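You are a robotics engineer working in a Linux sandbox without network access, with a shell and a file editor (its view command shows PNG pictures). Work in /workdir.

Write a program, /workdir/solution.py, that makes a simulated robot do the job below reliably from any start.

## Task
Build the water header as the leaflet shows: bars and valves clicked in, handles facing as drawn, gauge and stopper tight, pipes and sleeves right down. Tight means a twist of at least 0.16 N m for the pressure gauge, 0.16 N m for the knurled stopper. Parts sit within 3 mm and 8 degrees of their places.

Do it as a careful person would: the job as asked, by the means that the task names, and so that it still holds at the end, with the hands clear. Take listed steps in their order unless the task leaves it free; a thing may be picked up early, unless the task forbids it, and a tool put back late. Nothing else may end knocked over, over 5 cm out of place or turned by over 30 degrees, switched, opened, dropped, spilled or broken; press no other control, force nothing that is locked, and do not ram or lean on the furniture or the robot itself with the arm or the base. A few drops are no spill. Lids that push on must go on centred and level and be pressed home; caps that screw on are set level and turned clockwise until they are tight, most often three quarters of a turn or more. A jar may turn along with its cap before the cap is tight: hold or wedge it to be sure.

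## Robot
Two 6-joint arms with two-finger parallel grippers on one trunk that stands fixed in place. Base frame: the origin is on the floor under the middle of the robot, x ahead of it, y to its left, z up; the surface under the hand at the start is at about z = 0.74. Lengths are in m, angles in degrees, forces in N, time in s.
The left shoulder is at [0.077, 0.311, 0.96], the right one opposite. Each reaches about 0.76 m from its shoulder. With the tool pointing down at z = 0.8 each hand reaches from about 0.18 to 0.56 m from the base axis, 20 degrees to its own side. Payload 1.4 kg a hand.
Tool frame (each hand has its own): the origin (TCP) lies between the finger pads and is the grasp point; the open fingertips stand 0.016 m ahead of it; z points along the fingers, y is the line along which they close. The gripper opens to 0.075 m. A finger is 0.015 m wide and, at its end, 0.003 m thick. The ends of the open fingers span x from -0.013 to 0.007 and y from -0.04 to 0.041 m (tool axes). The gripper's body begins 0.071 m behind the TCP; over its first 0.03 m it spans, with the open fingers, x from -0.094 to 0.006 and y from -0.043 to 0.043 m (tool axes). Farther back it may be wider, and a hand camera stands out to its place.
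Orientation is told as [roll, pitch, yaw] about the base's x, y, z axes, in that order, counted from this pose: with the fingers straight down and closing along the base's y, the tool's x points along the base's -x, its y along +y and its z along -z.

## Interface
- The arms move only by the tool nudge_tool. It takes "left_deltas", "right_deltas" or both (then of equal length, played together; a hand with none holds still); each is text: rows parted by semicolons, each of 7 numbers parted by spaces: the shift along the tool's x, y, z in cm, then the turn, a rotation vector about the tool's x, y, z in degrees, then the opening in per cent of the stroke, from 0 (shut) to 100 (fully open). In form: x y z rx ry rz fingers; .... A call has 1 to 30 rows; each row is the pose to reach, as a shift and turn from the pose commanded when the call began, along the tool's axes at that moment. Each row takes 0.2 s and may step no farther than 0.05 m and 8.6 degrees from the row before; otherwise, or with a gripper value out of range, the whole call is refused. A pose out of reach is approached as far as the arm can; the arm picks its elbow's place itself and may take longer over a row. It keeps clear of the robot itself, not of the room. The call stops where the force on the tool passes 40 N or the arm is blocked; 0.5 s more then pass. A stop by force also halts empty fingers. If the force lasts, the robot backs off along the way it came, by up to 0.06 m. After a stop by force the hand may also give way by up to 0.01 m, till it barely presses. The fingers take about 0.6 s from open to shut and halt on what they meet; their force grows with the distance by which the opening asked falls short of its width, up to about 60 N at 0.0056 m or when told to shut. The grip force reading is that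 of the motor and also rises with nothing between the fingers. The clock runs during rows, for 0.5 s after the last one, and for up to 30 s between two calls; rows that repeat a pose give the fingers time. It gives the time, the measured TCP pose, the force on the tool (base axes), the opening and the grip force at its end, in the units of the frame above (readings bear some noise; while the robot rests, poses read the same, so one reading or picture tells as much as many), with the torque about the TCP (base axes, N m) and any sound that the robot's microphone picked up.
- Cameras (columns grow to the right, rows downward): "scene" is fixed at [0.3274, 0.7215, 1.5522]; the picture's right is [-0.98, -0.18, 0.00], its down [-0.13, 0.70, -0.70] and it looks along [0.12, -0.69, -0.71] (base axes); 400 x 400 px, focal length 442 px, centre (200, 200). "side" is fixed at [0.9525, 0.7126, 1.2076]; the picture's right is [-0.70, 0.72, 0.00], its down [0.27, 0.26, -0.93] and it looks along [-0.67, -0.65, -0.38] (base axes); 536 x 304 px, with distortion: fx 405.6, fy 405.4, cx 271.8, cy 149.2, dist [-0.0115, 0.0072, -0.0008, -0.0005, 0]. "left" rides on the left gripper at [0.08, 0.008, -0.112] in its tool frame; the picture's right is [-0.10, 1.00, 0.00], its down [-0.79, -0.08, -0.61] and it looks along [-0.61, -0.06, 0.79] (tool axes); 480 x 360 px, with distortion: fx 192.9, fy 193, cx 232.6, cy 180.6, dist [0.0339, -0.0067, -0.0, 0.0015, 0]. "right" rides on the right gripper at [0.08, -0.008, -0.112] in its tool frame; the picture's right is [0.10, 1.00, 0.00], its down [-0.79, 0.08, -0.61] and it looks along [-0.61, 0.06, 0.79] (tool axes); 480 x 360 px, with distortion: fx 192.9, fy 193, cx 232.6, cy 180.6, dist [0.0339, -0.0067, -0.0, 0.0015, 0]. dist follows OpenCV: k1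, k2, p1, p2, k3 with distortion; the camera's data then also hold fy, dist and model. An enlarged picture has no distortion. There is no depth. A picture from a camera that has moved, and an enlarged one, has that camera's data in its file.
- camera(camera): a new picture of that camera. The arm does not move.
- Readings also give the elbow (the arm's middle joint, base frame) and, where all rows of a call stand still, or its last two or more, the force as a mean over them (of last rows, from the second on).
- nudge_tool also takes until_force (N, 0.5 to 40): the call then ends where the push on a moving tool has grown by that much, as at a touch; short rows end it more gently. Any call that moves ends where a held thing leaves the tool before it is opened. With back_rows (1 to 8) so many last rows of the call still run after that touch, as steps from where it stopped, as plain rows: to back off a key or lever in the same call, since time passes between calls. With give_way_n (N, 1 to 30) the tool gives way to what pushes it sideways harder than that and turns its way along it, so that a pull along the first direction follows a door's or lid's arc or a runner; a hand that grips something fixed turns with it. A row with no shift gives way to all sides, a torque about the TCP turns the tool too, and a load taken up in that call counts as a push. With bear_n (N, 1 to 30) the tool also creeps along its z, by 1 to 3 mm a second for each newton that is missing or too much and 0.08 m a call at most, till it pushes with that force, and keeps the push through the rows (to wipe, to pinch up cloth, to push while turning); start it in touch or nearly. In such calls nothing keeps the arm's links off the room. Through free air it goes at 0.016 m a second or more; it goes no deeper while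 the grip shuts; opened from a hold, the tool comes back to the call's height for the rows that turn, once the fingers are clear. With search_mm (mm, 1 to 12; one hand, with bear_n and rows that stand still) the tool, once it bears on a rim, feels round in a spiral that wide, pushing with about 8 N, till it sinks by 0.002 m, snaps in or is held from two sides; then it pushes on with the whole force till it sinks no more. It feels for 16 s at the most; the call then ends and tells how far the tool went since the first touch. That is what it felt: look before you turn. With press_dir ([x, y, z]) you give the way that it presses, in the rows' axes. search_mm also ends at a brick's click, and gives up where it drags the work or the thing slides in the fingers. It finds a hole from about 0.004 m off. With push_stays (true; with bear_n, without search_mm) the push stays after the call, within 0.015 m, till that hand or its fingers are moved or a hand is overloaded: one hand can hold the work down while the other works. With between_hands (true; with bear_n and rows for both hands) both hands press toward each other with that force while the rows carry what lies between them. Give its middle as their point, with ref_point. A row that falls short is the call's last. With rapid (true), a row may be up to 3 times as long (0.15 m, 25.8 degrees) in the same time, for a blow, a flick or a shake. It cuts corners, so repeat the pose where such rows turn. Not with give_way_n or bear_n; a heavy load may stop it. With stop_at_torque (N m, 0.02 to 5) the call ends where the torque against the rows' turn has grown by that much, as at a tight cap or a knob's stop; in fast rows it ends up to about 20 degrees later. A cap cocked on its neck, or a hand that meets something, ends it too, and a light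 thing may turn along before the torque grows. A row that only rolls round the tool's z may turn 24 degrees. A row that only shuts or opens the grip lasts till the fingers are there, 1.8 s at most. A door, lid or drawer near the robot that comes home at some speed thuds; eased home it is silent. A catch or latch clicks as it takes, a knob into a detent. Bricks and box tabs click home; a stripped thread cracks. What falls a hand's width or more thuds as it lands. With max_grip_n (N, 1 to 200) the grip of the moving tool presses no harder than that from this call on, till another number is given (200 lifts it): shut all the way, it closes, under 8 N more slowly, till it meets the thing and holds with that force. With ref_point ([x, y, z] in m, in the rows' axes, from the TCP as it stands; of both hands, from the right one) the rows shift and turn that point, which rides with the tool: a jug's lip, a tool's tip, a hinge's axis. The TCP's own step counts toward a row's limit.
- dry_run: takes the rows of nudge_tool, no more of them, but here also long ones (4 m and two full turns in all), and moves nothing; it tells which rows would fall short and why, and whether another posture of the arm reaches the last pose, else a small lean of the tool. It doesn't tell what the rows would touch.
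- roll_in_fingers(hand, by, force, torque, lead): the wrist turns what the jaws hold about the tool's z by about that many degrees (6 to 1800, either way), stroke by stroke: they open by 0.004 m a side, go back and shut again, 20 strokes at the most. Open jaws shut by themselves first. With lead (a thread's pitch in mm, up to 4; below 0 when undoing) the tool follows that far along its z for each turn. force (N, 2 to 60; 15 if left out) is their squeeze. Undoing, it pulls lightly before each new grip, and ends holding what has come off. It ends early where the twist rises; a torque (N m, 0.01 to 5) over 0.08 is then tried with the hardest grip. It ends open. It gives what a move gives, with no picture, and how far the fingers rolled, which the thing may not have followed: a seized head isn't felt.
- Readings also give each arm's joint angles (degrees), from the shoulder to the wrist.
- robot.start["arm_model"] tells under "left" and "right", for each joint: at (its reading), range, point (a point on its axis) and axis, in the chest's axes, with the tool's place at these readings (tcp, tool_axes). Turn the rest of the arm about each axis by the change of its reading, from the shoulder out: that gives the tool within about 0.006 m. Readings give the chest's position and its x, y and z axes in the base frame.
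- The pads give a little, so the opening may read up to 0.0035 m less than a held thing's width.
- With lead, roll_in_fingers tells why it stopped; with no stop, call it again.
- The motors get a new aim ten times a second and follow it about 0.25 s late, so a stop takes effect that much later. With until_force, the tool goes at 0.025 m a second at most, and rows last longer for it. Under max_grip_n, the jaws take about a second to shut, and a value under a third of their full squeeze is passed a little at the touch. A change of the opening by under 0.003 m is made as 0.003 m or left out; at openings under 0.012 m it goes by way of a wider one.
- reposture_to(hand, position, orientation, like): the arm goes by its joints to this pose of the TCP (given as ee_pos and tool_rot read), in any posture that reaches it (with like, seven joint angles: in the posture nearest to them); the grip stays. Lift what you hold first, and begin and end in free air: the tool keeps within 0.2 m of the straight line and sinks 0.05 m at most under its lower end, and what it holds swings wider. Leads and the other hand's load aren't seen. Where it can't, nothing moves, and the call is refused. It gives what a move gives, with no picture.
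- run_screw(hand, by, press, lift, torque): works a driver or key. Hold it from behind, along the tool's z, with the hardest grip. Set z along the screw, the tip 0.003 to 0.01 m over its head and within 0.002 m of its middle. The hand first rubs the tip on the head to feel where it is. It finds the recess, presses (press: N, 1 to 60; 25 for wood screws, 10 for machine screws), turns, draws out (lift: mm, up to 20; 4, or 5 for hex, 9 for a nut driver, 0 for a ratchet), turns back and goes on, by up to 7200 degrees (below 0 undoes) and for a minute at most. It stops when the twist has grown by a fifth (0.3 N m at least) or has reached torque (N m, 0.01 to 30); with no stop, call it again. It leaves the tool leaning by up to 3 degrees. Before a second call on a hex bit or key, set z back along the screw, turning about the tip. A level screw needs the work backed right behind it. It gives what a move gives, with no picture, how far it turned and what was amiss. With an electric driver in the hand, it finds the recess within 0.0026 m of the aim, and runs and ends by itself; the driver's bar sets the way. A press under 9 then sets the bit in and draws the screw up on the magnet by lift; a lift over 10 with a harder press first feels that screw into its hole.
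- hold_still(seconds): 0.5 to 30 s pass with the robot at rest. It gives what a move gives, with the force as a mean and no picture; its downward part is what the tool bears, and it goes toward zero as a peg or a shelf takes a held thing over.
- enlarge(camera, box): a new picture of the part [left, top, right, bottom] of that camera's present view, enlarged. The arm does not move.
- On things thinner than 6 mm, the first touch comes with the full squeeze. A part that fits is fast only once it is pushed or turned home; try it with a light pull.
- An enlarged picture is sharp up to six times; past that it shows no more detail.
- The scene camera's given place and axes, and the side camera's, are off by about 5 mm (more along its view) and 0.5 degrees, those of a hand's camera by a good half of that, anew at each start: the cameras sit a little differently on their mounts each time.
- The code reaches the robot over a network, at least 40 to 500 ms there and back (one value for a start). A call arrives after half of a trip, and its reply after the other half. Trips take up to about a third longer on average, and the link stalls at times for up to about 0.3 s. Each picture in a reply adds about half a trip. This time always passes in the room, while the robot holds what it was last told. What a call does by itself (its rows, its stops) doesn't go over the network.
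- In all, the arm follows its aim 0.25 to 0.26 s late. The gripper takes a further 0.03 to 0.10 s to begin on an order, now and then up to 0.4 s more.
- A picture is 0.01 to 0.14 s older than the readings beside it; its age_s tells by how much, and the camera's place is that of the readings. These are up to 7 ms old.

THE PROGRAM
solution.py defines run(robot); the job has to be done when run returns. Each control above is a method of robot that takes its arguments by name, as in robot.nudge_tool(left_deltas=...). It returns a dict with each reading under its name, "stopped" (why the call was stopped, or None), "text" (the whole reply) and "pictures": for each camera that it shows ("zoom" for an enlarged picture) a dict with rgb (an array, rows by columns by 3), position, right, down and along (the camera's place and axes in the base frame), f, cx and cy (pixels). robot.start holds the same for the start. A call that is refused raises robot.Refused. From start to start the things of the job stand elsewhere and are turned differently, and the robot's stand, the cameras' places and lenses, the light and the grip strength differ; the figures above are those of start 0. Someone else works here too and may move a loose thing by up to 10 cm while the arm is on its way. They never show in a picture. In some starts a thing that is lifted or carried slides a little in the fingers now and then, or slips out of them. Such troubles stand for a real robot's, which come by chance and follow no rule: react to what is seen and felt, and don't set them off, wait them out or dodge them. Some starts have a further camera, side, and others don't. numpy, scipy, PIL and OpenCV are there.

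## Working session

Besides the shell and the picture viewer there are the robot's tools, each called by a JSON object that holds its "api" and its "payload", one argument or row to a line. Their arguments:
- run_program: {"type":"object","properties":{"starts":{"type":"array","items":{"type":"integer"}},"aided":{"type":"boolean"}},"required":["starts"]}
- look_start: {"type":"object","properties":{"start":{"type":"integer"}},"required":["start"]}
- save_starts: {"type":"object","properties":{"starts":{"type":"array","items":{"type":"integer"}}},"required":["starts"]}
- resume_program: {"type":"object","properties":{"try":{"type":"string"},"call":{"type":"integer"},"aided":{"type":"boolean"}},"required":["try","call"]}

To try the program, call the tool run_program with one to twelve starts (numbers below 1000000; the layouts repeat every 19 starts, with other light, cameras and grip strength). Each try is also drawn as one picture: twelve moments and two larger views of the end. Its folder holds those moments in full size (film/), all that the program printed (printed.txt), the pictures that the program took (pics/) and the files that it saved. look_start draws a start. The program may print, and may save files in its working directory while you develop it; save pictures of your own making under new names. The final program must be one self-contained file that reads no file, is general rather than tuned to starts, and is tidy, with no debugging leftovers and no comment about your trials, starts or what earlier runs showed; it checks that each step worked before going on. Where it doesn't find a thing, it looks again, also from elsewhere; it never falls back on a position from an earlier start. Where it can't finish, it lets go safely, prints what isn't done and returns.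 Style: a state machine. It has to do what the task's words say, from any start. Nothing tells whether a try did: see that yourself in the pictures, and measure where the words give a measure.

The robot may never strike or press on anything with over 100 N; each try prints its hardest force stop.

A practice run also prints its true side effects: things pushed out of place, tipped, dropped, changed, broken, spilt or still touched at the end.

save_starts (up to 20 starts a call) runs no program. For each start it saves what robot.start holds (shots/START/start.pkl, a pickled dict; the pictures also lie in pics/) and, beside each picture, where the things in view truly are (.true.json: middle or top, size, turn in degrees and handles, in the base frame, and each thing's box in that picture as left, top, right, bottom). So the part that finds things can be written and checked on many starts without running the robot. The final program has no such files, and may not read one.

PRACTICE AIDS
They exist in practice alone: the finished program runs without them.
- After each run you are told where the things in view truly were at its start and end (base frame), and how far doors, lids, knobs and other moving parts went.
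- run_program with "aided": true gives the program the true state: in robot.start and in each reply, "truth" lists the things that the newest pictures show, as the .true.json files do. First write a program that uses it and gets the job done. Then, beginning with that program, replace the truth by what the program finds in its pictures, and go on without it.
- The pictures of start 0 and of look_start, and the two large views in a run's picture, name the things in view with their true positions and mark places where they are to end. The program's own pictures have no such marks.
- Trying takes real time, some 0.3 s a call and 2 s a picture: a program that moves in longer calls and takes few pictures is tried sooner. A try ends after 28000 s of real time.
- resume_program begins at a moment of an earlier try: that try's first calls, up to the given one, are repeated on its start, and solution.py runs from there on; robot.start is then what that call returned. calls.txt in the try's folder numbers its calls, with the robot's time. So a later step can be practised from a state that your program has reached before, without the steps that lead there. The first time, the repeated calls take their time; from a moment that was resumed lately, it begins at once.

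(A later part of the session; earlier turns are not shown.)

```bash
cd /workdir; cat src/20_arm.py; cat debug.py exp/r2.py exp/r3.py
```

```text
# ---------------------------------------------------------------- arms

SHOULDER = {"left": np.array([0.06, 0.3, 0.96]), "right": np.array([0.06, -0.3, 0.96])}
LENGTHS, OUTSET, BEND = np.array([0.264, 0.25224, 0.074]), 0.02, np.arctan2(0.06, 0.245)
WRIST_TO_TCP = np.array([0.044, 0, 0.1663])
LOWEST, HIGHEST = np.array([[-148, -88, 22, -88, -88, -118], [148, 118, 175, 88, 88, 118]]) * DEG
DRAG = np.array([0.42, 1.4, 0.8, 0.9, 0.78, 0.72]) * DEG
STICKING = np.array([0.45, 2.5, 1.6, 1.35, 1.0, 1.0]) * DEG
TAP_GAIN = np.array([1.0, 1.0, 0.8, 1.4, 2.3, 2.3])
TAP_SCATTER = np.array([0.12, 0.2, 0.4, 0.14, 0.09, 0.12]) * DEG
STIFFNESS = np.array([80.0, 80, 80, 10, 10, 10])
DOWN = np.diag([-1.0, 1, -1])
STROKE = 0.075
CAMERA = {"left": pose([0.08, 0.0078, -0.1115], turn([-0.49637, -0.54774, 1.60173])),
          "right": pose([0.08, -0.0078, -0.1106], turn([-0.53366, -0.48375, 1.41556]))}


def link_slopes(q):
    return np.cumsum(q[..., 1:4], -1) - [0, BEND, 0]


def link_frames(hand, q):
    """Frames of the upper arm, the forearm, the wrist and the tool for joint angles q."""
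    swing, slopes = turn(q[..., :1] * Z), link_slopes(q)
    upper, fore, wrist = (swing @ turn(slopes[..., i, None] * Y) for i in range(3))
    shoulder = SHOULDER[hand] + OUTSET * swing[..., 0]
    elbow = shoulder + LENGTHS[0] * upper[..., 2]
    centre = elbow + LENGTHS[1] * fore[..., 2] + LENGTHS[2] * wrist[..., 2]
    tool = wrist @ turn(q[..., 4:5] * X) @ turn(q[..., 5:] * Z)
    return pose(shoulder, upper), pose(elbow, fore), pose(centre, wrist), pose(centre + tool @ WRIST_TO_TCP, tool)


def tool_frame(hand, q):
    return link_frames(hand, q)[3]


def joint_angles(hand, frames):
    """Joint angles for tool frames; a frame out of reach gets a straight elbow, which is past its limit."""
    axes = frames[..., :3, :3]
    centre = frames[..., :3, 3] - axes @ WRIST_TO_TCP - SHOULDER[hand]
    swing = np.arctan2(centre[..., 1], centre[..., 0])
    axes = turn(-swing[..., None] * Z) @ axes
    pitch = np.arctan2(axes[..., 0, 2], axes[..., 2, 2]) % (2 * np.pi)
    out = norm(centre[..., :2]) - OUTSET - LENGTHS[2] * np.sin(pitch)
    up = centre[..., 2] - LENGTHS[2] * np.cos(pitch)
    upper, fore = LENGTHS[:2]
    elbow = np.arccos(np.clip((out ** 2 + up ** 2 - upper ** 2 - fore ** 2) / (2 * upper * fore), -1, 1))
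    lift = np.arctan2(out, up) - np.arctan2(fore * np.sin(elbow), upper + fore * np.cos(elbow))
    return np.stack([swing, lift, elbow + BEND, pitch - lift - elbow - BEND,
                     np.arcsin(np.clip(-axes[..., 1, 2], -1, 1)), np.arctan2(axes[..., 1, 0], axes[..., 1, 1])], -1)


def slack(q):
    """How far the joints are from their nearest limit."""
    return np.minimum(q - LOWEST, HIGHEST - q).min(-1)


def leaning(place, azimuth, tilt):
    """A tool frame whose fingers lean from straight down by tilt, towards an azimuth."""
    return pose(place, turn(np.multiply.outer(azimuth, Z)) @ turn(np.multiply.outer(-tilt, Y)) @ DOWN)


class Calibration:
    """A Kalman filter for how the true hand differs from the motors' readings.

    Its state: a twist of the arm's base; the joints' offsets, slopes and play; the links' sag;
    a twist at the tool, and a second one there that fades as the arm moves on.
    """

    SPREAD = np.r_[np.array([11, 11, 2]) * MM, np.array([0.3, 0.3, 1]) * DEG, [2 * DEG] * 6, [0.5 * DEG] * 9, [0.03 * DEG] * 6,
                   [1.5 * MM] * 3, [0.3 * DEG] * 3, [1.4 * MM] * 3, [0.3 * DEG] * 3]
    MIDDLE = np.array([0, 30, 80, 30, 0, 0]) * DEG

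    def __init__(self, hand):
        self.hand, self.state, self.cov = hand, 0 * self.SPREAD, np.diag(self.SPREAD ** 2)
        self.state[21], self.flank = 0.07 * DEG, np.zeros(6)
        tips = self.slope(self.MIDDLE + [0, 0, 0, 40 * DEG, 0, 0], np.zeros(3))[:3]
        self.cov -= self.cov @ tips.T @ np.linalg.solve(tips @ self.cov @ tips.T + (7 * MM) ** 2 * np.eye(3), tips @ self.cov)

    def errors(self, q, state):
        out = state[..., 6:12] + state[..., 12:18] * (q - self.MIDDLE) - state[..., 21:27] * self.flank
        out[..., 1:4] += state[..., 18:21] * (np.sin(link_slopes(q)) - 0.5)
        return out

    def ends(self, state):
        return twist_about(state[..., :6], SHOULDER[self.hand]), twist_pose(state[..., 27:33] + state[..., 33:])

    def frame(self, q, state=None):
        state = self.state if state is None else state
        base, tool = self.ends(state)
        return base @ tool_frame(self.hand, q + self.errors(q, state)) @ tool

    def joints(self, frames):
        """The readings at which the hand truly is at these frames."""
        base, tool = self.ends(self.state)
        true = joint_angles(self.hand, inverse(base) @ frames @ inverse(tool))
        q = true - self.errors(true - self.state[6:12], self.state)
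        q[..., 2] = np.where(true[..., 2] < BEND + 6 * DEG, 0, q[..., 2])
        return q

    def slope(self, q, point=PALM.middle):
        """How the hand's turn and a point on it change with the state."""
        moved = self.frame(q, self.state + 1e-5 * np.eye(len(self.state)))
        out = difference(moved, self.frame(q)).T / 1e-5
        out[:3] += np.cross(out[3:].T, self.frame(q)[:3, :3] @ point).T
        return out

    def doubt(self, q):
        slope = self.slope(q)
        return slope @ self.cov @ slope.T

    def advance(self, step):
        """Follows a step of the joints."""
        self.flank = np.clip(self.flank + step / (0.08 * DEG), -1, 1)
        keep = np.r_[np.ones(33), [np.exp(-abs(step).max() / (25 * DEG))] * 6]
        self.state = self.state * keep
        self.cov = self.cov * np.outer(keep, keep) + np.diag((1 - keep ** 2) * self.SPREAD ** 2)

    def loosen(self, share):
        self.cov[33:, 33:] += np.diag((share * self.SPREAD[33:]) ** 2)

    def learn(self, q, twist, cov):
        """Takes in a fit that moved the palm by a twist and left this covariance."""
        before = self.doubt(q)
        gain = self.cov @ self.slope(q).T @ np.linalg.inv(before)
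        self.state = self.state + gain @ twist
        self.cov = self.cov - 0.97 * gain @ (before - cov) @ gain.T


def probe_points():
    """Rows of point and radius that stand for the palm, and for the links in their own frames."""
    palm = PALM.solids[0].skin(11 * MM)
    motor = [(-0.044, 0, z, 0.036) for z in (-0.105, -0.135, -0.165)]
    bracket = [(x, 0, -0.122, 0.014) for x in (0, 0.02, 0.04, 0.06)] + [(0.085, 0, -0.123, 0.024)]
    links = [[(0, 0, z, 0.045) for z in np.linspace(0.1, 0.26, 3)], [(0, 0, z, 0.045) for z in np.linspace(0, 0.25, 6)],
             [(-0.04, 0, 0, 0.04), (-0.07, 0, 0, 0.04), (-0.04, 0, -0.05, 0.04)]]
    return [np.array(rows) for rows in links] + [np.vstack([np.c_[palm, [4 * MM] * len(palm)], motor, bracket])]


def finger_points():
    tip, rest = (np.vstack([s.skin(step * MM) for s in solids])
                 for solids, step in ((FINGERS[1].solids[:1], 5), (FINGERS[1].solids[1:], 10)))
    points = np.vstack([tip, rest])
    return np.c_[points, np.clip(-0.05 * points[:, 2], 0, 3 * MM)]


PROBES, FINGER_PROBES = probe_points(), finger_points()


def hand_probes(opening):
    """Rows of point and radius that stand for a hand with its fingers at an opening."""
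    return np.vstack([PROBES[3]] + [(FINGER_PROBES + [0, opening / 2, 0, 0]) * [1, side, 1, 1] for side in (-1, 1)])


class Arm:
    """One arm: its readings, the pose last commanded, and where its hand truly is."""

    def __init__(self, hand, reply):
        self.hand, self.model, self.camera, self.tint = hand, Calibration(hand), CAMERA[hand], np.zeros(3)
        self.palm = Body("palm", PALM, pose(), doubt(1, 1, 1, 1))
        self.fingers = [Body("finger", FINGERS[side], pose(), holder=self.palm) for side in (-1, 1)]
        self.limbs = [Body("limb", shape, pose()) for shape in LINKS + [WRIST_MOTOR, CAMERA_BOX]]
        self.held, self.grasp, self.weight, self.q, self.lens = None, None, 0.0, None, None
        self.lag, self.sticking, self.way = np.array([-DRAG, DRAG]), np.array([STICKING] * 2), np.zeros(6)
        self.read(reply)
        self.sent, self.astray, self.opening = self.reading, True, self.width

    @property
    def frame(self):
        return self.palm.frame

    @property
    def eye(self):
        return carry(self.frame, self.camera[:3, 3])

    @property
    def bodies(self):
        return [self.palm] + self.fingers + self.limbs

    def read(self, reply):
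        """Takes the joint angles that agree best with the rounded readings of the joints and of the tool."""
        self.angles, place, euler, self.width, self.force, self.torque = (
            np.array(reply[self.hand + "_" + name])
            for name in ("joint angles", "ee_pos", "tool_rot", "gripper_width", "ft_force", "torque"))
        side = -1 if self.hand == "left" else 1
        q = (np.delete(self.angles, 2) - [0, 0, 0, 0, 90, 0]) * [side, 1, 1, 1, side, side] * DEG
        told = pose(place, Rotation.from_euler("xyz", euler, degrees=True).as_matrix() @ DOWN)
        frame, weights = tool_frame(self.hand, q), np.array([9, 9, 9, 1, 1, 1])
        slope = difference(tool_frame(self.hand, q + 1e-5 * np.eye(6)), frame) / 1e-5 * weights
        self.take(q + np.linalg.solve(slope @ slope.T + np.eye(6), slope @ (difference(told, frame) * weights)))

    def take(self, q):
        if self.q is not None:
            self.model.advance(q - self.q)
        self.reading, self.q = tool_frame(self.hand, q), q
        self.arrange(self.model.frame(q))

    def arrange(self, frame):
        """Puts the hand at a frame, with all that rides on it."""
        self.palm.frame = frame
        gap = self.width + (2 * MM if self.held else 0)
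        for side, finger in zip((-1, 1), self.fingers):
            finger.frame = frame @ pose(side * gap / 2 * Y)
        for limb, place in zip(self.limbs, link_frames(self.hand, joint_angles(self.hand, frame))):
            limb.frame = place
        if self.held:
            self.held.put(frame @ inverse(self.grasp))

    def ghosts(self, frame):
        """Bodies that stand for the arm with its hand at a frame."""
        places = link_frames(self.hand, joint_angles(self.hand, frame)) + (frame,)
        return [Body("limb", body.shape, place) for body, place in zip(self.limbs + [self.palm], places)]

    def hold(self, part):
        self.held, part.holder, self.grasp = part, self.palm, inverse(part.frame) @ self.frame

    def let_go(self):
        if self.held:
            self.held.holder = None
        self.held, self.weight = None, 0.0

    def probes(self, frames, opening, load=None):
        """Points and radii that stand for the arm at these tool frames, with a load given in tool axes."""
        hand = np.vstack([hand_probes(opening)] + ([] if load is None else [np.c_[load, 0 * load[:, 0]]]))
        groups = zip(link_frames(self.hand, joint_angles(self.hand, frames))[:3] + (frames,), PROBES[:3] + [hand])
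        points, radii = zip(*((carry(frame, rows[:, :3]), rows[:, 3]) for frame, rows in groups))
        return np.concatenate(points, -2), np.concatenate(radii)

    def load(self):
        return carry(inverse(self.grasp), self.held.shape.skin(8 * MM)) if self.held else None

    def levers(self, q, point):
        """How far a point, given in tool axes, moves for each joint's turn."""
        q = q[..., None, :]
        return (carry(self.model.frame(q + 1e-5 * np.eye(6)), point) - carry(self.model.frame(q), point)) / 1e-5

    def strain(self, q, force, point):
        """How far the soft joints' aims must lie beyond them for the hand to push with a force at a point."""
        return self.levers(q, point) @ force / STIFFNESS

    def droop(self, q):
        """The strain that bears the load's weight."""
        if not self.held:
            return 0 * q
        return self.strain(q, self.weight * Z, carry(inverse(self.grasp), self.held.shape.centroid))

    def aims(self, path):
        """Joint aims that make the dragging joints follow a path of readings; a joint that starts gets a kick."""
        way, out, last = np.zeros(6), [], self.q
        for i, q in enumerate(path):
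            moving = abs(q - last) > 0.06 * DEG
            starting = moving & (np.sign(q - last) != way) & (abs(path[i:i + 4] - last).max(0) > DEG) & (i + 2 < len(path))
            way, last = np.where(moving, np.sign(q - last), way), np.where(moving, q, last)
            out.append(q + self.lag.mean(0) + way * np.where(starting, STICKING, (self.lag[1] - self.lag[0]) / 2))
        self.way = way
        return np.array(out) + self.droop(path)

    def learn_lag(self, aim, start):
        """After a free move: keeps how far each joint that moved has stayed behind its aim."""
        lag = aim - self.q - self.droop(self.q)
        for joint in np.nonzero((self.q - start) * self.way > 0.25 * DEG)[0]:
            way, drag = self.way[joint], DRAG[joint]
            side = int(way > 0)
            seen = np.clip(lag[joint], (way - 0.8) * drag, (way + 0.8) * drag)
            self.lag[side, joint] += 0.4 * (seen - self.lag[side, joint])

    def rest(self):
        """The aims that leave each joint midway between the two ends of its friction."""
        return self.q + self.lag.mean(0) + self.droop(self.q)

    def miss(self, spot, target, sinking):
        """How far a frame that rides on the tool is off a target, and what each joint does about it.

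        With sinking, both hold for the moment when the shoulder alone has lowered it to the target's level.
        """
        q = self.q.copy()
        for _ in range(3 if sinking else 1):
            frame = self.model.frame(q) @ spot
            slope = difference(self.model.frame(q + 1e-5 * np.eye(6)) @ spot, frame) / 1e-5
            error = difference(target, frame)
            q[1] += error[2] / slope[1, 2]
        if sinking:
            slope = slope - np.outer(slope[:, 2] / slope[1, 2], slope[1])
        return error, slope, q[1] - self.q[1]

    def correction(self, error, slope, joints):
        """The steps of those few joints that best undo an error, given how roughly each one steps."""
        best, least = None, np.inf
        for count in range(1, len(joints) + 1):
            for chosen in map(list, combinations(joints, count)):
                some = slope[chosen]
                step = np.linalg.solve(some @ some.T + 1e-5 * np.eye(count), some @ error)
                step /= max(1, abs(step).max() / (1.3 * DEG))
                cost = norm(error - step @ some) ** 2 + 0.12 * ((TAP_SCATTER[chosen] * norm(some)) ** 2).sum()
                if cost < least:
                    best, least = step @ np.eye(6)[chosen], cost
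        return best

    def rows(self, poses):
        """The text of rows for commanded poses."""
        steps = inverse(self.sent) @ poses
        numbers = np.c_[100 * steps[:, :3, 3], turn_vector(steps[:, :3, :3]) / DEG,
                        np.full(len(steps), np.clip(100 * self.opening / STROKE, 0, 100))]
        return ";".join(" ".join("%.3f" % n for n in row) for row in numbers)

    def paced(self, poses):
        """The same poses, with more put between wherever a step is too long for a row."""
        out, last = [], self.sent
        for frame in poses:
            step = difference(frame, last)
            count = int(max(norm(step[:3]) / 0.048, norm(step[3:]) / (8.2 * DEG))) + 1
            out.extend(blend(last, frame, np.arange(1, count + 1) / count))
            last = frame
        return np.array(out)


# ---- development only
import pickle, time, os, traceback
np.set_printoptions(precision=2,suppress=True,linewidth=200)
class DBG: calls=0; t0=time.time(); fits=0; simt=0; pics=True; truth=None; file=None
def log(*a):
    if DBG.file is None: DBG.file=open('log.txt','a')
    print('[%d %.0fs r%.0f]'%(DBG.calls,DBG.simt,time.time()-DBG.t0),*a,file=DBG.file,flush=True)
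def fmt(d): return '%s mm %s deg'%((d[:3]/MM).round(1),(d[3:]/DEG).round(1))
def desc(T):
    z=T[:3,2]; return 'at %s az %.0f tilt %.0f'%((T[:3,3]/MM).round(1),np.arctan2(z[1],z[0])/DEG,np.arccos(np.clip(-z[2],-1,1))/DEG)
class Proxy:
    def __init__(s,r): s.r=r; s.start=r.start; s.Refused=r.Refused; DBG.truth=r.start.get('truth'); s.last=r.start
    def __getattr__(s,n):
        f=getattr(s.r,n)
        def g(**k):
            DBG.calls+=1
            r=f(**k); DBG.simt=r.get('time_s',DBG.simt)
            if 'truth' in r: DBG.truth=r['truth']
            if n not in('camera','enlarge'):
                s.last=r; h=k.get('hand') or ('left' if 'left_deltas' in k else 'right')
                extra=[l for l in r['text'].split('\n') if l and not l.startswith(('left_','right_','chest','time_s','truth','stops so far')) and 'joints allow' not in l]
                o={a:b for a,b in k.items() if 'deltas' not in a and a not in('position','orientation','hand','like')}
                if set(o)-{'max_grip_n'} or (extra and n!='reposture_to') or DBG.verbose: log('   call',n,h,o,'F',r[h+'_ft_force'],'w',r[h+'_gripper_width'],'|',' / '.join(extra)[:500])
            return r
        return g
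DBG.verbose=False
def overlay(view,outline,k=1,text=''):
    im=cv2.resize(np.clip(view.rgb[...,::-1],0,255).astype('u1'),None,fx=k,fy=k,interpolation=cv2.INTER_CUBIC)
    for p,s in zip((outline.pixels+.5)*k-.5,getattr(outline,'share',np.ones(len(outline.points)))):
        cv2.circle(im,(int(p[0]*16),int(p[1]*16)),10,(0,255,0) if s>.4 else (255,0,255),-1,cv2.LINE_AA,4)
    cv2.putText(im,text,(3,12),0,.42,(255,255,0)); return im
_fit=Cell.fit
def _dfit(self,views,*a,**k):
    T=[x.frame for x in self.arms]; t=time.time(); f=_fit(self,views,*a,**k); out=[]
    for i,(view,o) in enumerate(zip(views,f.outlines)):
        if DBG.pics:
            os.makedirs('fit',exist_ok=True); cv2.imwrite('fit/%04d_%d.jpg'%(DBG.calls,i),overlay(view,o,1,''))
        out.append('%.2f/%d'%((o.share*o.length).sum()/(o.length.sum()+1e-9),len(o.points)))
    if DBG.fitlog: log('   fit',*[x.hand[0]+' '+fmt(difference(x.frame,t0))+(' held %.2f'%x.held.support if x.held else '') for x,t0 in zip(self.arms,T) if x.palm in f.slots],'sup',*out,'%.1fs'%(time.time()-t))
    return f
Cell.fit=_dfit
def _named():
    out={}
    for n,v in list(globals().items()):
        if isinstance(v,(Shape,type,Fitting)) and not n.startswith('_'): out[n]=v
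        elif isinstance(v,dict) and n.isupper(): out.update({(n,k):x for k,x in v.items() if isinstance(x,Shape) and not isinstance(k,Shape)})
        elif isinstance(v,list) and n.isupper(): out.update({(n,k):x for k,x in enumerate(v) if isinstance(x,Shape)})
    out.update({('State',s.name):s for s in State})
    return out
def checkpoint(obj,name):
    ids={id(v):k for k,v in _named().items()}
    class P(pickle.Pickler):
        def reducer_override(s,o):
            if isinstance(o,View): return View.__new__,(View,),{k:v for k,v in o.__dict__.items() if k not in('rgb','blurred','hidden') or (o in obj.views and k!='blurred')}|{'blurred':{}}
            return NotImplemented
        def persistent_id(s,o): return 'robot' if isinstance(o,Proxy) else ids.get(id(o))
    os.makedirs('ck',exist_ok=True)
    P(open('ck/%04d_%s.pkl'%(DBG.calls,name),'wb')).dump((obj,DBG.calls))
def restore(f,robot=None):
    names=_named()
    class U(pickle.Unpickler):
        def persistent_load(s,k): return robot if k=='robot' else names[k]
    obj,DBG.calls=U(open(f,'rb')).load(); return obj
_strive=Cell.strive
def _dstrive(self,arm,aims,**k):
    q=arm.q; lag=arm.lag.copy(); dr=arm.droop(q); import sys; who=sys._getframe(1).f_code.co_name; _strive(self,arm,aims,**k)
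    with open('trace.pkl','ab') as f: pickle.dump(dict(n=DBG.calls,who=who,hand=arm.hand,aims=np.array(aims),q0=q,q1=arm.q,lag=lag,stick=arm.sticking.copy(),droop=dr,F=arm.force,T=arm.torque,stop=self.stopped,held=arm.held and arm.held.name,text=[l for l in self.text.split('\n') if l and not l.startswith(('left_','right_','chest','truth','stops so far'))]),f)
Cell.strive=_dstrive
_tap=Cell.tap
def _dtap(self,arm,step):
    q=arm.q; _tap(self,arm,step)
    if DBG.taps: log('     tap',step/DEG,'got',(arm.q-q)/DEG)
Cell.tap=_dtap
DBG.taps=False; DBG.fitlog=False; DBG.stop=None; DBG.resume=None; DBG.hook=None
def where(b): return '%s(%s t%.0f)'%(b.name,' '.join('%.0f'%x for x in b.middle/MM),angle_between(b.frame[:3,2],Z)/DEG)
def rel(seat,part):
    d=difference(inverse(seat.sunk(0))@part.frame,inverse(seat.sunk(0))@seat.target(part,0))
    return 'xy %.1f %.1f depth %.1f rot %.1f %.1f %.1f'%(d[0]/MM,d[1]/MM,-d[2]/MM,*d[3:]/DEG)
def wrap_(cls,name,after):
    f=getattr(cls,name)
    def g(self,*a,**k):
        r=f(self,*a,**k); after(self,r,*a,**k); return r
    setattr(cls,name,g)
_track=Hands.track
def _dtrack(self,arms,part,*rest):
    F=part.frame; G=part.holder is not None and [a for a in self.arms if a.held][0].grasp
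    try: return _track(self,arms,part,*rest)
    finally:
        a=[a for a in self.arms if a.held is part]
        if len(arms)==1 or not getattr(self,'seat',None): log('  track',part.name,'sup %.2f seen %.0f'%(part.support,part.seen/MM),('in hand '+fmt(difference(inverse(a[0].grasp),inverse(self.move.grip)))) if a else fmt(difference(part.frame,F)))
        else:
            land=''
            if a and self.seat.depth(part)<-.002: e=a[0].miss(inverse(a[0].grasp),self.seat.target(part,0),True)[0]; land='land %.2f %.2f'%(-e[0]/MM,-e[1]/MM)
            log('  watch sup %.2f/%.2f'%(part.support,self.seat.carrier.support),rel(self.seat,part),land)
Hands.track=_dtrack
wrap_(Hands,'clasp',lambda s,r,m,q:log('  clasp width %.1f want %.1f'%(m.arm.width/MM,m.width/MM)))
wrap_(Hands,'approach',lambda s,r,m:log('  approach off',fmt(difference(m.arm.frame,m.part.frame@m.grip)),'part moved',fmt(difference(m.part.frame,m.start))))
wrap_(Cell,'shove',lambda s,r,a,f,F,*x:log('  shove',F,'stop',s.stopped))
wrap_(Cell,'swing',lambda s,r,a,x:log('  swing %.1f'%(x/DEG),'F',a.force))
wrap_(Chart,'find_parts',lambda s,r,*a:log('  parts',' '.join(where(b)+'%.0f'%(100*b.quality) for b in s.loose),'MISSING',s.missing()))
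wrap_(Hands,'stroke',lambda s,r,m,seat,a,b,q:log('  stroke %.0f deg grip %.0f twist %.2f'%((a-b)/DEG,q,r)))
wrap_(Hands,'examine',lambda s,r,seat:log('  examine',r,seat.name,'sup %.2f seen %.0f'%(seat.part.support,seat.part.seen/MM),rel(seat,seat.part),'filled',seat.filled))
_nf=Job.note_failure
def _dnf(self):
    import sys; log('*** SETBACK',sys.exc_info()[1]); _nf(self)
Job.note_failure=_dnf
_step=Job.step
def _dstep(self):
    s=self.state
    if s.name in('SURVEY','CHOOSE','ENTER','FASTEN','CHECK','RECOVER','INSPECT','REVIEW','SET_DOWN'): checkpoint(self,s.name)
    if s.name=='PICK':
        m=self.move; log('PICK',where(m.part),m.arm.hand,'cost %.1f w%.0f'%(m.cost,m.width/MM),desc(m.start@m.grip),'->',desc(m.end@m.grip),'seat' if m.stand is None else 'bench')
    elif s.name=='INSPECT': log('INSPECT',where(self.suspect),'q %.2f'%self.suspect.quality)
    else: log(s.name)
    _step(self)
Job.step=_dstep
def run(robot):
    robot=Proxy(robot)
    job=restore(DBG.resume,robot) if DBG.resume else Job(robot)
    try:
        if DBG.hook and DBG.hook(job): return
        while job.state is not State.DONE and not (DBG.stop and DBG.stop(job)): job.step()
        checkpoint(job,'END')
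    except Exception: log(traceback.format_exc()); raise
    finally: log('END done',[s.name for s in job.seats if s.done].__len__(),'of 19')
DBG.stop=lambda j: j.setbacks>=4 or time.time()-DBG.t0>4200
START=int(os.getcwd().split('start')[-1])
DBG.stop=lambda j: j.setbacks>=4 or time.time()-DBG.t0>3300
_leaflet=leaflet
def leaflet(board): return [s for s in _leaflet(board) if s.stage!=2 or START in(40,93)]
```

```bash
cd /workdir; cat S TR; grep -n "" runs/043_start41/log.txt | awk -F'[][ ]' '{print}' | sed -n 1,400p | grep -v "call " | awk '{ $1=""; print }' | sed -n 95,260p | cut -c1-170
```

```text
#!/usr/bin/env python
"""S run [from [to]] : compact log. env V=1 shows watches"""
import sys,glob,re,os
V=int(os.environ.get('V',0)); a=int(sys.argv[2]) if len(sys.argv)>2 else 0; b=int(sys.argv[3]) if len(sys.argv)>3 else 1e9
for f in sorted(glob.glob('/workdir/runs/%s*/log.txt'%sys.argv[1])):
    out=['== '+f.split('/')[-2]]; w=0
    for l in open(f):
        m=re.match(r'\[(\d+) (\d+)s r(\d+)\] (.*)',l)
        if not m: out.append(l.rstrip()[:160]); continue
        n,t,r,s=int(m[1]),m[2],m[3],m[4].strip()
        if not a<=n<=b: continue
        k=s.split()[0]
        def add(x): out[-1]+=' '+x
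        def num(x): return re.sub(r'(?<![\d])0\.','.',x).replace('-.0 ','0 ')
        if k=='PICK':
            p=re.match(r'PICK (.*?)\((.*?)\) (.)\w+ cost (\S+) (w\d+) at .*? az (\S+) tilt (\S+) -> .*? az (\S+) tilt (\S+) (\w+)',s)
            out.append('%d %ss %s(%s) %s c%s %s %s/%s>%s/%s%s:'%(n,t,*p.groups()[:9],'' if p[10]=='seat' else ' BENCH'))
        elif k in('CHOOSE','ENTER','SET_DOWN','CHECK','CALIBRATE'): 
            if V and k in('ENTER','CHECK'): add('%s@%d'%(k[0],n))
        elif k=='FASTEN': add('|F@%d'%n)
        elif k=='watch':
            p=re.match(r'watch sup (\S+) xy (\S+) (\S+) depth (\S+) rot (\S+) (\S+) (\S+)(?: land (\S+) (\S+))?',s); w+=1
            if V>1: out.append(num('  %d s%s (%s %s d%s r%s %s %s)'%(n,*p.groups()[:7])+(' L%s %s'%p.groups()[7:] if p[8] else '')))
            elif V: add(num('L(%s %s)'%p.groups()[7:] if p[8] else '(%s %s d%s)'%p.groups()[1:4]))
            elif after: add(num('(%s %s d%s)'%p.groups()[1:4]))
            else: add('.')
        elif k=='track':
            if V>1: out.append('  %d '%n+num(re.sub(r' +',' ',s)))
            elif V or float(re.search(r'sup (\S+)',s)[1])<.45: add('t'+num(re.search(r'sup (\S+)',s)[1]))
        elif k=='swing': add('v' if float(s.split()[1])>0 else '^')
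        elif k=='shove': add('P'+s.split()[1]+('!' if 'None' not in s else ''))
        elif k=='stroke': add(num('%s:%s'%(s.split()[4],s.split()[6])))
        elif k=='call':
            x=s.split('|')[1]
            for key,short in(('heard: ',None),('blocked','BLK'),('out of reach','OOR'),('passed','FORCE')):
                if key in x: add(short or re.search(r'heard: ([^/]*)',x)[1].strip().upper())
            if 'reposture' not in s and not re.search('heard|blocked|out of reach',x): add('{%d %s}'%(n,x[:110]))
        elif k in('approach','clasp'):
            if V>1: out.append('  %d '%n+num(re.sub(r' +',' ',s)))
        elif k=='parts': out.append('  parts '+(s[6:] if V else ' '.join(x for x in re.findall(r'\w[\w ]*\(.*?\)\d+',s[6:]) if int(x.split(')')[1])<25 or ' t0)' not in x)+' '+s[s.index('MISSING'):]))
        elif k=='examine': add(num('EX '+re.sub(r'examine (\w)\w+ .*?sup (\S+) seen (\S+) xy (.*) depth (.*) rot (.*) filled (\w).*',r'\1 s\2/\3 (\4 d\5 r\6) \7',s)))
        else: out.append('%d %ss r%s %s'%(n,t,r,s[:150]))
        after=k in('swing','shove') and not s.startswith('swing -')
    print('\n'.join(out))
#!/usr/bin/env python
"""TR run from to [who]"""
import pickle,sys,glob,numpy as np
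np.set_printoptions(precision=1,suppress=True,linewidth=200,floatmode='fixed')
def load(run):
    f=open(glob.glob('/workdir/runs/%s*/trace.pkl'%run)[0],'rb'); out=[]
    while True:
        try: out.append(pickle.load(f))
        except EOFError: return out
D=np.pi/180
def s(v,p=1): return ' '.join('%*.*f'%(p+3,p,x) if abs(x)>=.5*10**-p else ' '*(p+2)+'.' for x in v/D)
if __name__=='__main__':
  for r in load(sys.argv[1]):
    if int(sys.argv[2])<=r['n']<=int(sys.argv[3]) and (len(sys.argv)<5 or r['who'] in sys.argv[4]):
        print(r['n'],r['hand'][0],r['who'][:5].ljust(5),'pk',s(r['aims'][0]-r['q0']) if r['who'] in('tap',) else ' '*29,'|mv',s(r['q1']-r['q0'],2),'|lag',s(r['aims'][-1]-r['q1']-r['droop']),*[t[:60] for t in r['text'] if 'time_s' not in t])
 444s r735] CHOOSE
 444s r735] PICK red valve(439 -354 778 t0) right cost 5.0 w24 at [ 440.4 -354.5 785. ] az -9 tilt 50 -> at [551. 87. 850.9] az -1 tilt 50 seat
 474s r766] track red valve sup 0.56 seen 202 [-2.5 0.1 0.2] mm [ 0.2 0.5 -1.4] deg
 477s r769] track red valve sup 0.51 seen 214 [-0. -0.2 -0.2] mm [ 0.3 0.4 -0.6] deg
 479s r772] approach off [ 0.1 -0.2 0.6] mm [-0.4 -0.6 0.4] deg part moved [ 0.3 -0.3 0. ] mm [-0.2 1.1 -0.2] deg
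 481s r776] clasp width 22.7 want 23.6
 483s r782] track red valve sup 0.53 seen 240 in hand [ 2.6 0.3 -1.9] mm [0.7 3.4 1. ] deg
 483s r782] ENTER
 488s r792] track red valve sup 0.51 seen 240 in hand [ 2.8 0.2 -2.3] mm [0.9 3.7 1.1] deg
 493s r802] watch sup 0.56/0.56 xy -3.6 7.9 depth -31.8 rot 0.9 -2.7 0.8 land -7.38 3.03
 496s r808] watch sup 0.62/0.55 xy 2.6 2.2 depth -14.2 rot 1.4 -0.9 0.1 land 0.70 -0.11
 499s r815] watch sup 0.61/0.55 xy 2.1 1.9 depth -13.8 rot 0.7 -0.6 1.0 land 0.28 -0.37
 501s r818] swing 2.1 F [-3.5 -2.1 2.7]
 501s r820] watch sup 0.61/0.51 xy 0.3 0.0 depth -0.7 rot 0.0 0.2 0.8
 504s r825] shove 10 stop None
 504s r827] watch sup 0.60/0.51 xy 0.4 0.2 depth -0.7 rot -0.2 -0.9 0.5
 507s r830] swing -1.1 F [4.5 4.1 0.3]
 510s r838] watch sup 0.63/0.55 xy 0.9 1.4 depth -9.7 rot 0.1 -1.4 1.1 land -0.41 -0.16
 512s r841] swing 1.7 F [-8.7 -9.5 0.7]
 512s r843] watch sup 0.61/0.52 xy 2.6 3.1 depth -1.3 rot -0.4 -0.8 1.0
 514s r846] swing -1.1 F [-4.4 -5.4 -3.6]
 516s r852] watch sup 0.63/0.56 xy 0.8 0.9 depth -6.9 rot -1.2 -0.2 1.0 land -0.17 -0.23
 518s r855] swing 1.7 F [-7.7 -9.1 2.7]
 518s r857] watch sup 0.60/0.52 xy -0.1 -0.1 depth -0.7 rot -1.7 0.2 0.8
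 522s r862] shove 18 stop None
 522s r865] watch sup 0.59/0.52 xy 0.4 0.4 depth -0.7 rot -0.4 -0.9 0.1
 526s r872] watch sup 0.60/0.54 xy -1.1 0.3 depth -1.4 rot 0.1 0.4 0.0
 528s r875] swing -1.1 F [2.4 2.2 0.5]
 532s r884] watch sup 0.60/0.55 xy 2.3 2.1 depth -17.7 rot 0.9 -1.1 -0.2 land -0.15 -0.76
 537s r896] watch sup 0.60/0.56 xy 2.8 3.8 depth -21.3 rot 1.4 -1.0 -0.4 land -0.03 0.45
 539s r899] swing 2.8 F [-8.1 -7. 0.5]
 539s r901] watch sup 0.59/0.54 xy -1.1 0.9 depth 2.2 rot -0.1 0.6 -0.8
 541s r904] swing -1.4 F [-2.1 -2.6 -1.9]
 542s r910] watch sup 0.63/0.55 xy 1.9 1.1 depth -10.0 rot 0.6 -0.5 -1.5 land 0.47 -0.58
 545s r917] watch sup 0.62/0.55 xy 1.8 1.9 depth -11.0 rot 0.0 -0.4 -0.5 land 0.29 0.10
 547s r920] swing 1.8 F [-0.6 1. 4.3]
 547s r922] watch sup 0.60/0.52 xy 0.4 0.3 depth -0.8 rot -0.5 0.2 -0.7
 551s r928] shove 18 stop None
 551s r931] watch sup 0.62/0.53 xy 0.4 0.2 depth -0.8 rot 0.9 -1.7 -0.7
 553s r934] swing -1.1 F [-2.2 -2.2 -0.5]
 554s r939] watch sup 0.63/0.54 xy 2.1 0.5 depth -8.5 rot 1.2 -2.1 -1.0 land 0.85 -0.91
 557s r947] watch sup 0.61/0.54 xy 1.1 1.2 depth -7.6 rot 0.9 -1.8 -0.1 land 0.02 -0.11
 559s r949] swing 1.7 F [-1.5 0.2 4.3]
 559s r952] watch sup 0.61/0.52 xy 0.1 -0.1 depth -0.7 rot 0.2 -1.6 -0.3
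 562s r958] shove 18 stop None
 562s r960] watch sup 0.62/0.53 xy 1.0 0.6 depth -0.9 rot -0.2 -0.9 -0.1
 566s r970] watch sup 0.60/0.52 xy -1.6 -0.6 depth -1.1 rot 0.0 0.9 0.2
 568s r972] swing -1.1 F [2.8 2.7 0.5]
 570s r977] watch sup 0.59/0.55 xy 2.4 2.3 depth -14.9 rot 1.2 -0.4 0.2 land 0.36 -0.12
 571s r979] swing 2.2 F [-3.1 -2.8 2.5]
 571s r982] watch sup 0.61/0.52 xy 0.5 0.0 depth -0.9 rot 0.3 0.2 -0.1
 575s r987] shove 18 stop None
 575s r989] watch sup 0.59/0.53 xy 0.6 0.0 depth -0.9 rot 0.6 -0.8 -0.5
 577s r992] swing -1.1 F [-4.4 -3.3 -0.6]
 579s r996] swing -0.8 F [ 4.9 5.2 -0.6]
 581s r1000] watch sup 0.61/0.54 xy 0.0 0.3 depth -6.0 rot 1.3 -1.1 -0.4 land -0.85 -0.71
 586s r1011] watch sup 0.64/0.53 xy 2.0 0.2 depth -7.5 rot 1.1 -1.6 -0.4 land 0.95 -1.06
 588s r1016] watch sup 0.62/0.54 xy 1.1 1.2 depth -7.1 rot 0.8 -1.2 0.3 land 0.11 0.05
 590s r1019] swing 1.7 F [-8.9 -8.1 1.6]
 590s r1021] watch sup 0.60/0.52 xy 0.5 0.5 depth -0.7 rot 0.5 -1.1 0.1
 593s r1026] shove 18 stop None
 593s r1029] watch sup 0.61/0.53 xy 0.4 1.0 depth -0.8 rot -0.1 -0.6 0.1
 595s r1031] swing -1.1 F [-2.2 -1.7 -1.3]
 598s r1037] watch sup 0.61/0.55 xy 1.1 1.3 depth -8.5 rot 0.3 -0.9 0.1 land -0.10 -0.16
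 600s r1039] swing 1.7 F [-6.4 -8.1 2.5]
 600s r1042] watch sup 0.62/0.52 xy 0.1 -0.2 depth -0.9 rot -0.5 -0.5 -0.1
 603s r1048] shove 18 stop None
 603s r1050] watch sup 0.60/0.52 xy 0.9 1.1 depth -0.9 rot 0.0 -0.7 -0.2
 603s r1050] *** SETBACK the red valve doesn't go into its seat
 603s r1050] RECOVER
 624s r1086] SURVEY
 701s r1212] parts red pipe(592 294 796 t0)59 red pipe(583 343 796 t0)56 blue pipe(566 441 796 t0)42 blue pipe(574 392 796 t0)39 blue pipe(557 489 796 t0)27 red valve(437
 701s r1212] CHOOSE
 701s r1213] PICK red valve(437 -399 779 t0) right cost 2.9 w24 at [ 434.4 -400.7 785.7] az -59 tilt 45 -> at [551.7 84.7 850.9] az 29 tilt 45 seat
 736s r1244] track red valve sup 0.55 seen 203 [ 1.1 -2. -0.8] mm [-0.2 0.1 -2.7] deg
 739s r1249] track red valve sup 0.36 seen 198 [-1. -0.2 0.8] mm [-0.5 0.4 0.3] deg
 745s r1263] approach off [2.9 1.2 0.6] mm [ 0.3 -1.2 -0.6] deg part moved [ 0.3 -2.7 -1.3] mm [ 0.5 0.7 -3.7] deg
 751s r1278] *** SETBACK the fingers didn't close on the red valve as they should
 751s r1278] RECOVER
 751s r1278] SURVEY
 821s r1397] parts red pipe(584 343 796 t0)58 red pipe(592 293 796 t0)58 blue pipe(558 491 796 t0)46 blue pipe(566 441 796 t0)42 blue pipe(576 392 796 t0)34 red valve(440
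 821s r1397] CHOOSE
 821s r1400] PICK red valve(440 -402 778 t0) right cost 4.9 w24 at [ 432.5 -406.7 788.6] az 94 tilt 0 -> at [259.2 -82.8 784. ] az 0 tilt 0 bench
 858s r1437] track red valve sup 0.60 seen 154 [-0.8 -0.5 0.5] mm [ 0.2 0.3 -1. ] deg
 861s r1440] track red valve sup 0.67 seen 158 [ 0.2 -0.1 0.2] mm [ 0.2 -0.1 -0. ] deg
 864s r1443] approach off [ 0.4 0.8 -0.2] mm [-0.3 0. 0.9] deg part moved [-0. -1.4 0.2] mm [-0.1 0.5 -2.5] deg
 866s r1446] clasp width 22.7 want 23.6
 868s r1450] track red valve sup 0.63 seen 158 in hand [ 1. 0.1 -0.8] mm [-0.1 0.3 0.5] deg
 868s r1450] SET_DOWN
 876s r1466] track red valve sup 0.68 seen 158 in hand [ 1.1 0. -0.8] mm [-0.1 0.2 0.8] deg
 884s r1478] track red valve sup 0.61 seen 164 [0.3 0. 0.1] mm [ 0.2 -0.1 -1.1] deg
 884s r1478] CHOOSE
 884s r1479] PICK red valve(251 -78 774 t0) left cost 0.4 w24 at [252.2 -78.4 782.8] az -77 tilt 20 -> at [551.7 88. 852.9] az -16 tilt 20 seat
 902s r1496] track red valve sup 0.64 seen 209 [-0.4 0.6 0.1] mm [0.6 0.3 0. ] deg
 905s r1499] track red valve sup 0.62 seen 217 [-0.1 0.2 0. ] mm [0.2 0.1 0.2] deg
 910s r1505] approach off [ 0.4 -0.7 0.5] mm [-1. 0.2 0.1] deg part moved [-1. 2.8 -0. ] mm [0.6 0.5 0.4] deg
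 912s r1508] clasp width 22.2 want 23.6
 914s r1512] track red valve sup 0.58 seen 210 in hand [1.8 0. 0.2] mm [0.1 1.2 0.5] deg
 914s r1512] ENTER
 918s r1519] track red valve sup 0.58 seen 212 in hand [ 1.3 -0.1 1.3] mm [0.2 1.1 0.5] deg
 924s r1529] watch sup 0.56/0.61 xy -0.0 4.4 depth -24.1 rot -1.0 -0.4 1.6 land -5.04 6.82
 926s r1534] watch sup 0.58/0.61 xy 4.7 1.6 depth -12.2 rot -0.7 -1.2 0.3 land 2.05 2.80
 932s r1542] watch sup 0.58/0.62 xy 4.0 -1.9 depth -11.7 rot -1.5 -1.1 -0.4 land 1.38 -0.76
 935s r1548] watch sup 0.57/0.61 xy 2.5 -1.4 depth -11.5 rot -1.4 -0.8 -0.3 land -0.04 -0.23
 936s r1549] swing 2.2 F [-7.9 3.2 0.5]
 936s r1551] watch sup 0.60/0.60 xy -0.3 -0.2 depth 2.6 rot -0.2 -0.2 -0.5
 939s r1554] shove 10 stop None
 939s r1557] watch sup 0.62/0.60 xy 0.0 -0.1 depth 8.8 rot 0.3 -0.9 -0.4
 939s r1557] FASTEN
 942s r1560] shove 10 stop None
 942s r1562] watch sup 0.62/0.60 xy 0.0 -0.0 depth 8.7 rot 0.7 -0.8 -0.4
 945s r1566] shove 18 stop None
 945s r1568] watch sup 0.61/0.64 xy 0.1 0.1 depth 12.3 rot 0.8 -0.9 -0.4
 950s r1573] CHECK
 950s r1576] examine True red valve sup 0.59 seen 321 xy 0.0 0.2 depth 13.4 rot 0.6 0.2 -0.6 filled True
 950s r1576] CHOOSE
 950s r1576] PICK red valve(305 157 774 t0) right cost 1.2 w24 at [306.2 157.1 781.4] az 75 tilt 40 -> at [550.3 34.9 851.5] az 14 tilt 39 seat
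 962s r1589] track red valve sup 0.40 seen 249 [-0.6 -2.1 -0.2] mm [-0.5 -0.1 -2.1] deg
 965s r1593] track red valve sup 0.35 seen 244 [ 0.7 2. -0.6] mm [-0.1 0.1 -0.2] deg
 970s r1597] approach off [0.7 0.8 2.7] mm [ 1.7 -0.1 0.6] deg part moved [-0.5 1.3 -0.2] mm [-1.3 0.3 0.5] deg
 972s r1600] clasp width 22.4 want 23.6
 974s r1604] track red valve sup 0.46 seen 239 in hand [ 3.2 -1.4 0.8] mm [3.5 0.4 1.5] deg
 974s r1604] ENTER
 979s r1613] track red valve sup 0.57 seen 241 in hand [ 3.8 -0.7 -0.2] mm [1.9 1.1 0.4] deg
 985s r1627] watch sup 0.57/0.64 xy 4.1 -6.6 depth -33.9 rot 1.5 0.5 2.4 land -1.35 -11.01
 989s r1634] watch sup 0.64/0.69 xy 4.7 0.2 depth -12.7 rot 1.7 -1.8 0.3 land 2.63 -1.69
 994s r1645] watch sup 0.65/0.68 xy 2.8 3.0 depth -12.8 rot 2.6 -1.3 0.9 land 0.74 1.12
 999s r1657] watch sup 0.64/0.68 xy 3.0 3.2 depth -12.8 rot 2.8 -1.2 1.2 land 0.87 1.39
 1001s r1662] watch sup 0.67/0.67 xy 1.8 1.7 depth -11.9 rot 2.5 -1.0 1.6 land -0.14 0.02
 1003s r1665] swing 2.0 F [-4. -3.4 1.5]
 1003s r1668] watch sup 0.66/0.65 xy 0.6 0.4 depth 3.2 rot 1.2 -0.3 1.8
 1003s r1668] FASTEN
 1006s r1673] shove 10 stop None
 1006s r1675] watch sup 0.69/0.66 xy 0.4 0.4 depth 9.2 rot 1.0 0.1 0.9
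 1010s r1679] shove 18 stop None
 1010s r1682] watch sup 0.69/0.69 xy 0.6 0.2 depth 12.9 rot 0.5 -0.1 0.5
 1014s r1687] CHECK
 1014s r1689] examine True red valve sup 0.58 seen 324 xy 0.8 0.2 depth 13.2 rot 0.5 -2.1 1.5 filled True
 1014s r1689] CHOOSE
 1014s r1693] PICK blue valve(447 -306 779 t0) right cost 1.1 w24 at [ 448.1 -307.1 786.5] az 5 tilt 35 -> at [459.2 112.6 832.2] az 14 tilt 35 seat
 1031s r1709] track blue valve sup 0.62 seen 213 [ 1.7 -0.3 -0.5] mm [-0. -0.6 0.7] deg
 1034s r1711] track blue valve sup 0.66 seen 213 [ 0.4 0.2 -0.2] mm [-0.1 0.3 -0.1] deg
 1034s r1711] approach off [-0.1 -1.3 -0.5] mm [ 0.1 -0.3 -0.1] deg part moved [ 1.5 0. -1.3] mm [-0.4 0.4 -0.5] deg
 1036s r1715] clasp width 22.2 want 23.6
 1038s r1718] track blue valve sup 0.62 seen 243 in hand [ 0.4 0.3 -0.5] mm [-0.7 1.2 -0.1] deg
 1038s r1718] ENTER
 1043s r1727] track blue valve sup 0.56 seen 245 in hand [ 0.4 0.6 -0.6] mm [-0.9 1. 0.1] deg
 1050s r1739] watch sup 0.58/0.52 xy -5.3 13.3 depth -45.7 rot 2.5 -2.8 1.0 land -10.93 4.68
 1054s r1746] watch sup 0.61/0.56 xy 1.3 2.3 depth -9.9 rot 1.5 -1.3 0.6 land -0.23 0.21
 1056s r1748] swing 1.8 F [-3.3 -3. 1.8]
 1056s r1751] watch sup 0.62/0.56 xy 0.1 0.1 depth 2.5 rot -0.2 -0.8 0.5
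 1059s r1755] shove 10 stop None
 1059s r1758] watch sup 0.63/0.56 xy -0.1 -0.1 depth 8.1 rot -0.7 -0.4 0.7
 1059s r1758] FASTEN
 1062s r1762] shove 10 stop None
 1062s r1765] watch sup 0.62/0.61 xy -0.1 -0.3 depth 12.4 rot -0.3 -1.1 0.7
 1066s r1771] CHECK
 1066s r1774] examine True blue valve sup 0.54 seen 357 xy 0.2 0.6 depth 13.1 rot 0.2 -1.7 1.6 filled True
 1066s r1774] CHOOSE
 1066s r1775] PICK blue valve(465 -206 778 t1) right cost 0.9 w24 at [ 466.1 -207.6 786.8] az 2 tilt 25 -> at [459.4 63. 832.5] az 14 tilt 24 seat
 1080s r1789] track blue valve sup 0.63 seen 191 [ 0.1 -0. 0.3] mm [ 0.1 -0.6 0.9] deg
 1082s r1792] track blue valve sup 0.71 seen 201 [0.1 0. 0. ] mm [0. 0. 0.4] deg
 1087s r1797] approach off [0.6 0.2 2.8] mm [-0.5 -0.3 -0.3] deg part moved [ 1.2 0.2 -0.4] mm [ 0.3 -0.9 1.9] deg
 1089s r1800] clasp width 22.2 want 23.6
 1091s r1805] track blue valve sup 0.67 seen 225 in hand [2.5 0.3 1.7] mm [-0.8 1.4 -0.6] deg
 1091s r1805] ENTER
```

```bash
cd /workdir; ls runs/043_start41/fit | sed -n 1,400p | awk '$0>="0290" && $0<"0345"' | tr '\n' ' '; grep -n "watch" runs/043_start41/log.txt | awk -F'[][ ]' '$2>=295 && $2<=330' | cut -c1-120
```

```text
0297_0.jpg 0300_0.jpg 0301_0.jpg 0303_0.jpg 0309_0.jpg 0311_0.jpg 0312_0.jpg 0314_0.jpg 0316_0.jpg 0316_1.jpg 0319_0.jpg 0319_1.jpg 0323_0.jpg 0323_1.jpg 0326_0.jpg 0326_1.jpg 0329_0.jpg 0329_1.jpg 0335_0.jpg 0335_1.jpg 0338_0.jpg 0338_1.jpg 0343_0.jpg 0343_1.jpg 108:[316 493s r802]   watch sup 0.56/0.56 xy -3.6 7.9 depth -31.8 rot 0.9 -2.7 0.8 land -7.38 3.03
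109:[319 496s r808]   watch sup 0.62/0.55 xy 2.6 2.2 depth -14.2 rot 1.4 -0.9 0.1 land 0.70 -0.11
110:[323 499s r815]   watch sup 0.61/0.55 xy 2.1 1.9 depth -13.8 rot 0.7 -0.6 1.0 land 0.28 -0.37
112:[326 501s r820]   watch sup 0.61/0.51 xy 0.3 0.0 depth -0.7 rot 0.0 0.2 0.8 
114:[329 504s r827]   watch sup 0.60/0.51 xy 0.4 0.2 depth -0.7 rot -0.2 -0.9 0.5 
```

```bash
cd /workdir; cat M; ./M 2 1.6 runs/043_start41/fit/0326_0.jpg runs/043_start41/fit/0326_1.jpg runs/043_start41/fit/0329_0.jpg runs/043_start41/fit/0329_1.jpg && echo ok
```

```text
#!/usr/bin/env python3
"""M cols scale files... -> tmp/m.png (hand pictures turned upright)"""
import sys,cv2,numpy as np
cols,k=int(sys.argv[1]),float(sys.argv[2]); ims=[]
for f in sys.argv[3:]:
    im=cv2.imread(f)
    if im.shape[:2]==(360,480) or 'zoom' in f or 'fit/' in f: im=im[::-1,::-1]
    im=cv2.resize(im,None,fx=k,fy=k,interpolation=cv2.INTER_AREA if k<1 else cv2.INTER_CUBIC); cv2.putText(im,f.split('/')[-1],(3,12),0,.4,(255,255,0)); ims.append(im)
h=max(i.shape[0] for i in ims); w=max(i.shape[1] for i in ims); M=np.zeros((-(-len(ims)//cols)*h,cols*w,3),'u1')
for n,i in enumerate(ims): r,c=divmod(n,cols); M[r*h:r*h+i.shape[0],c*w:c*w+i.shape[1]]=i
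cv2.imwrite('/workdir/tmp/m.png',M)
ok
```

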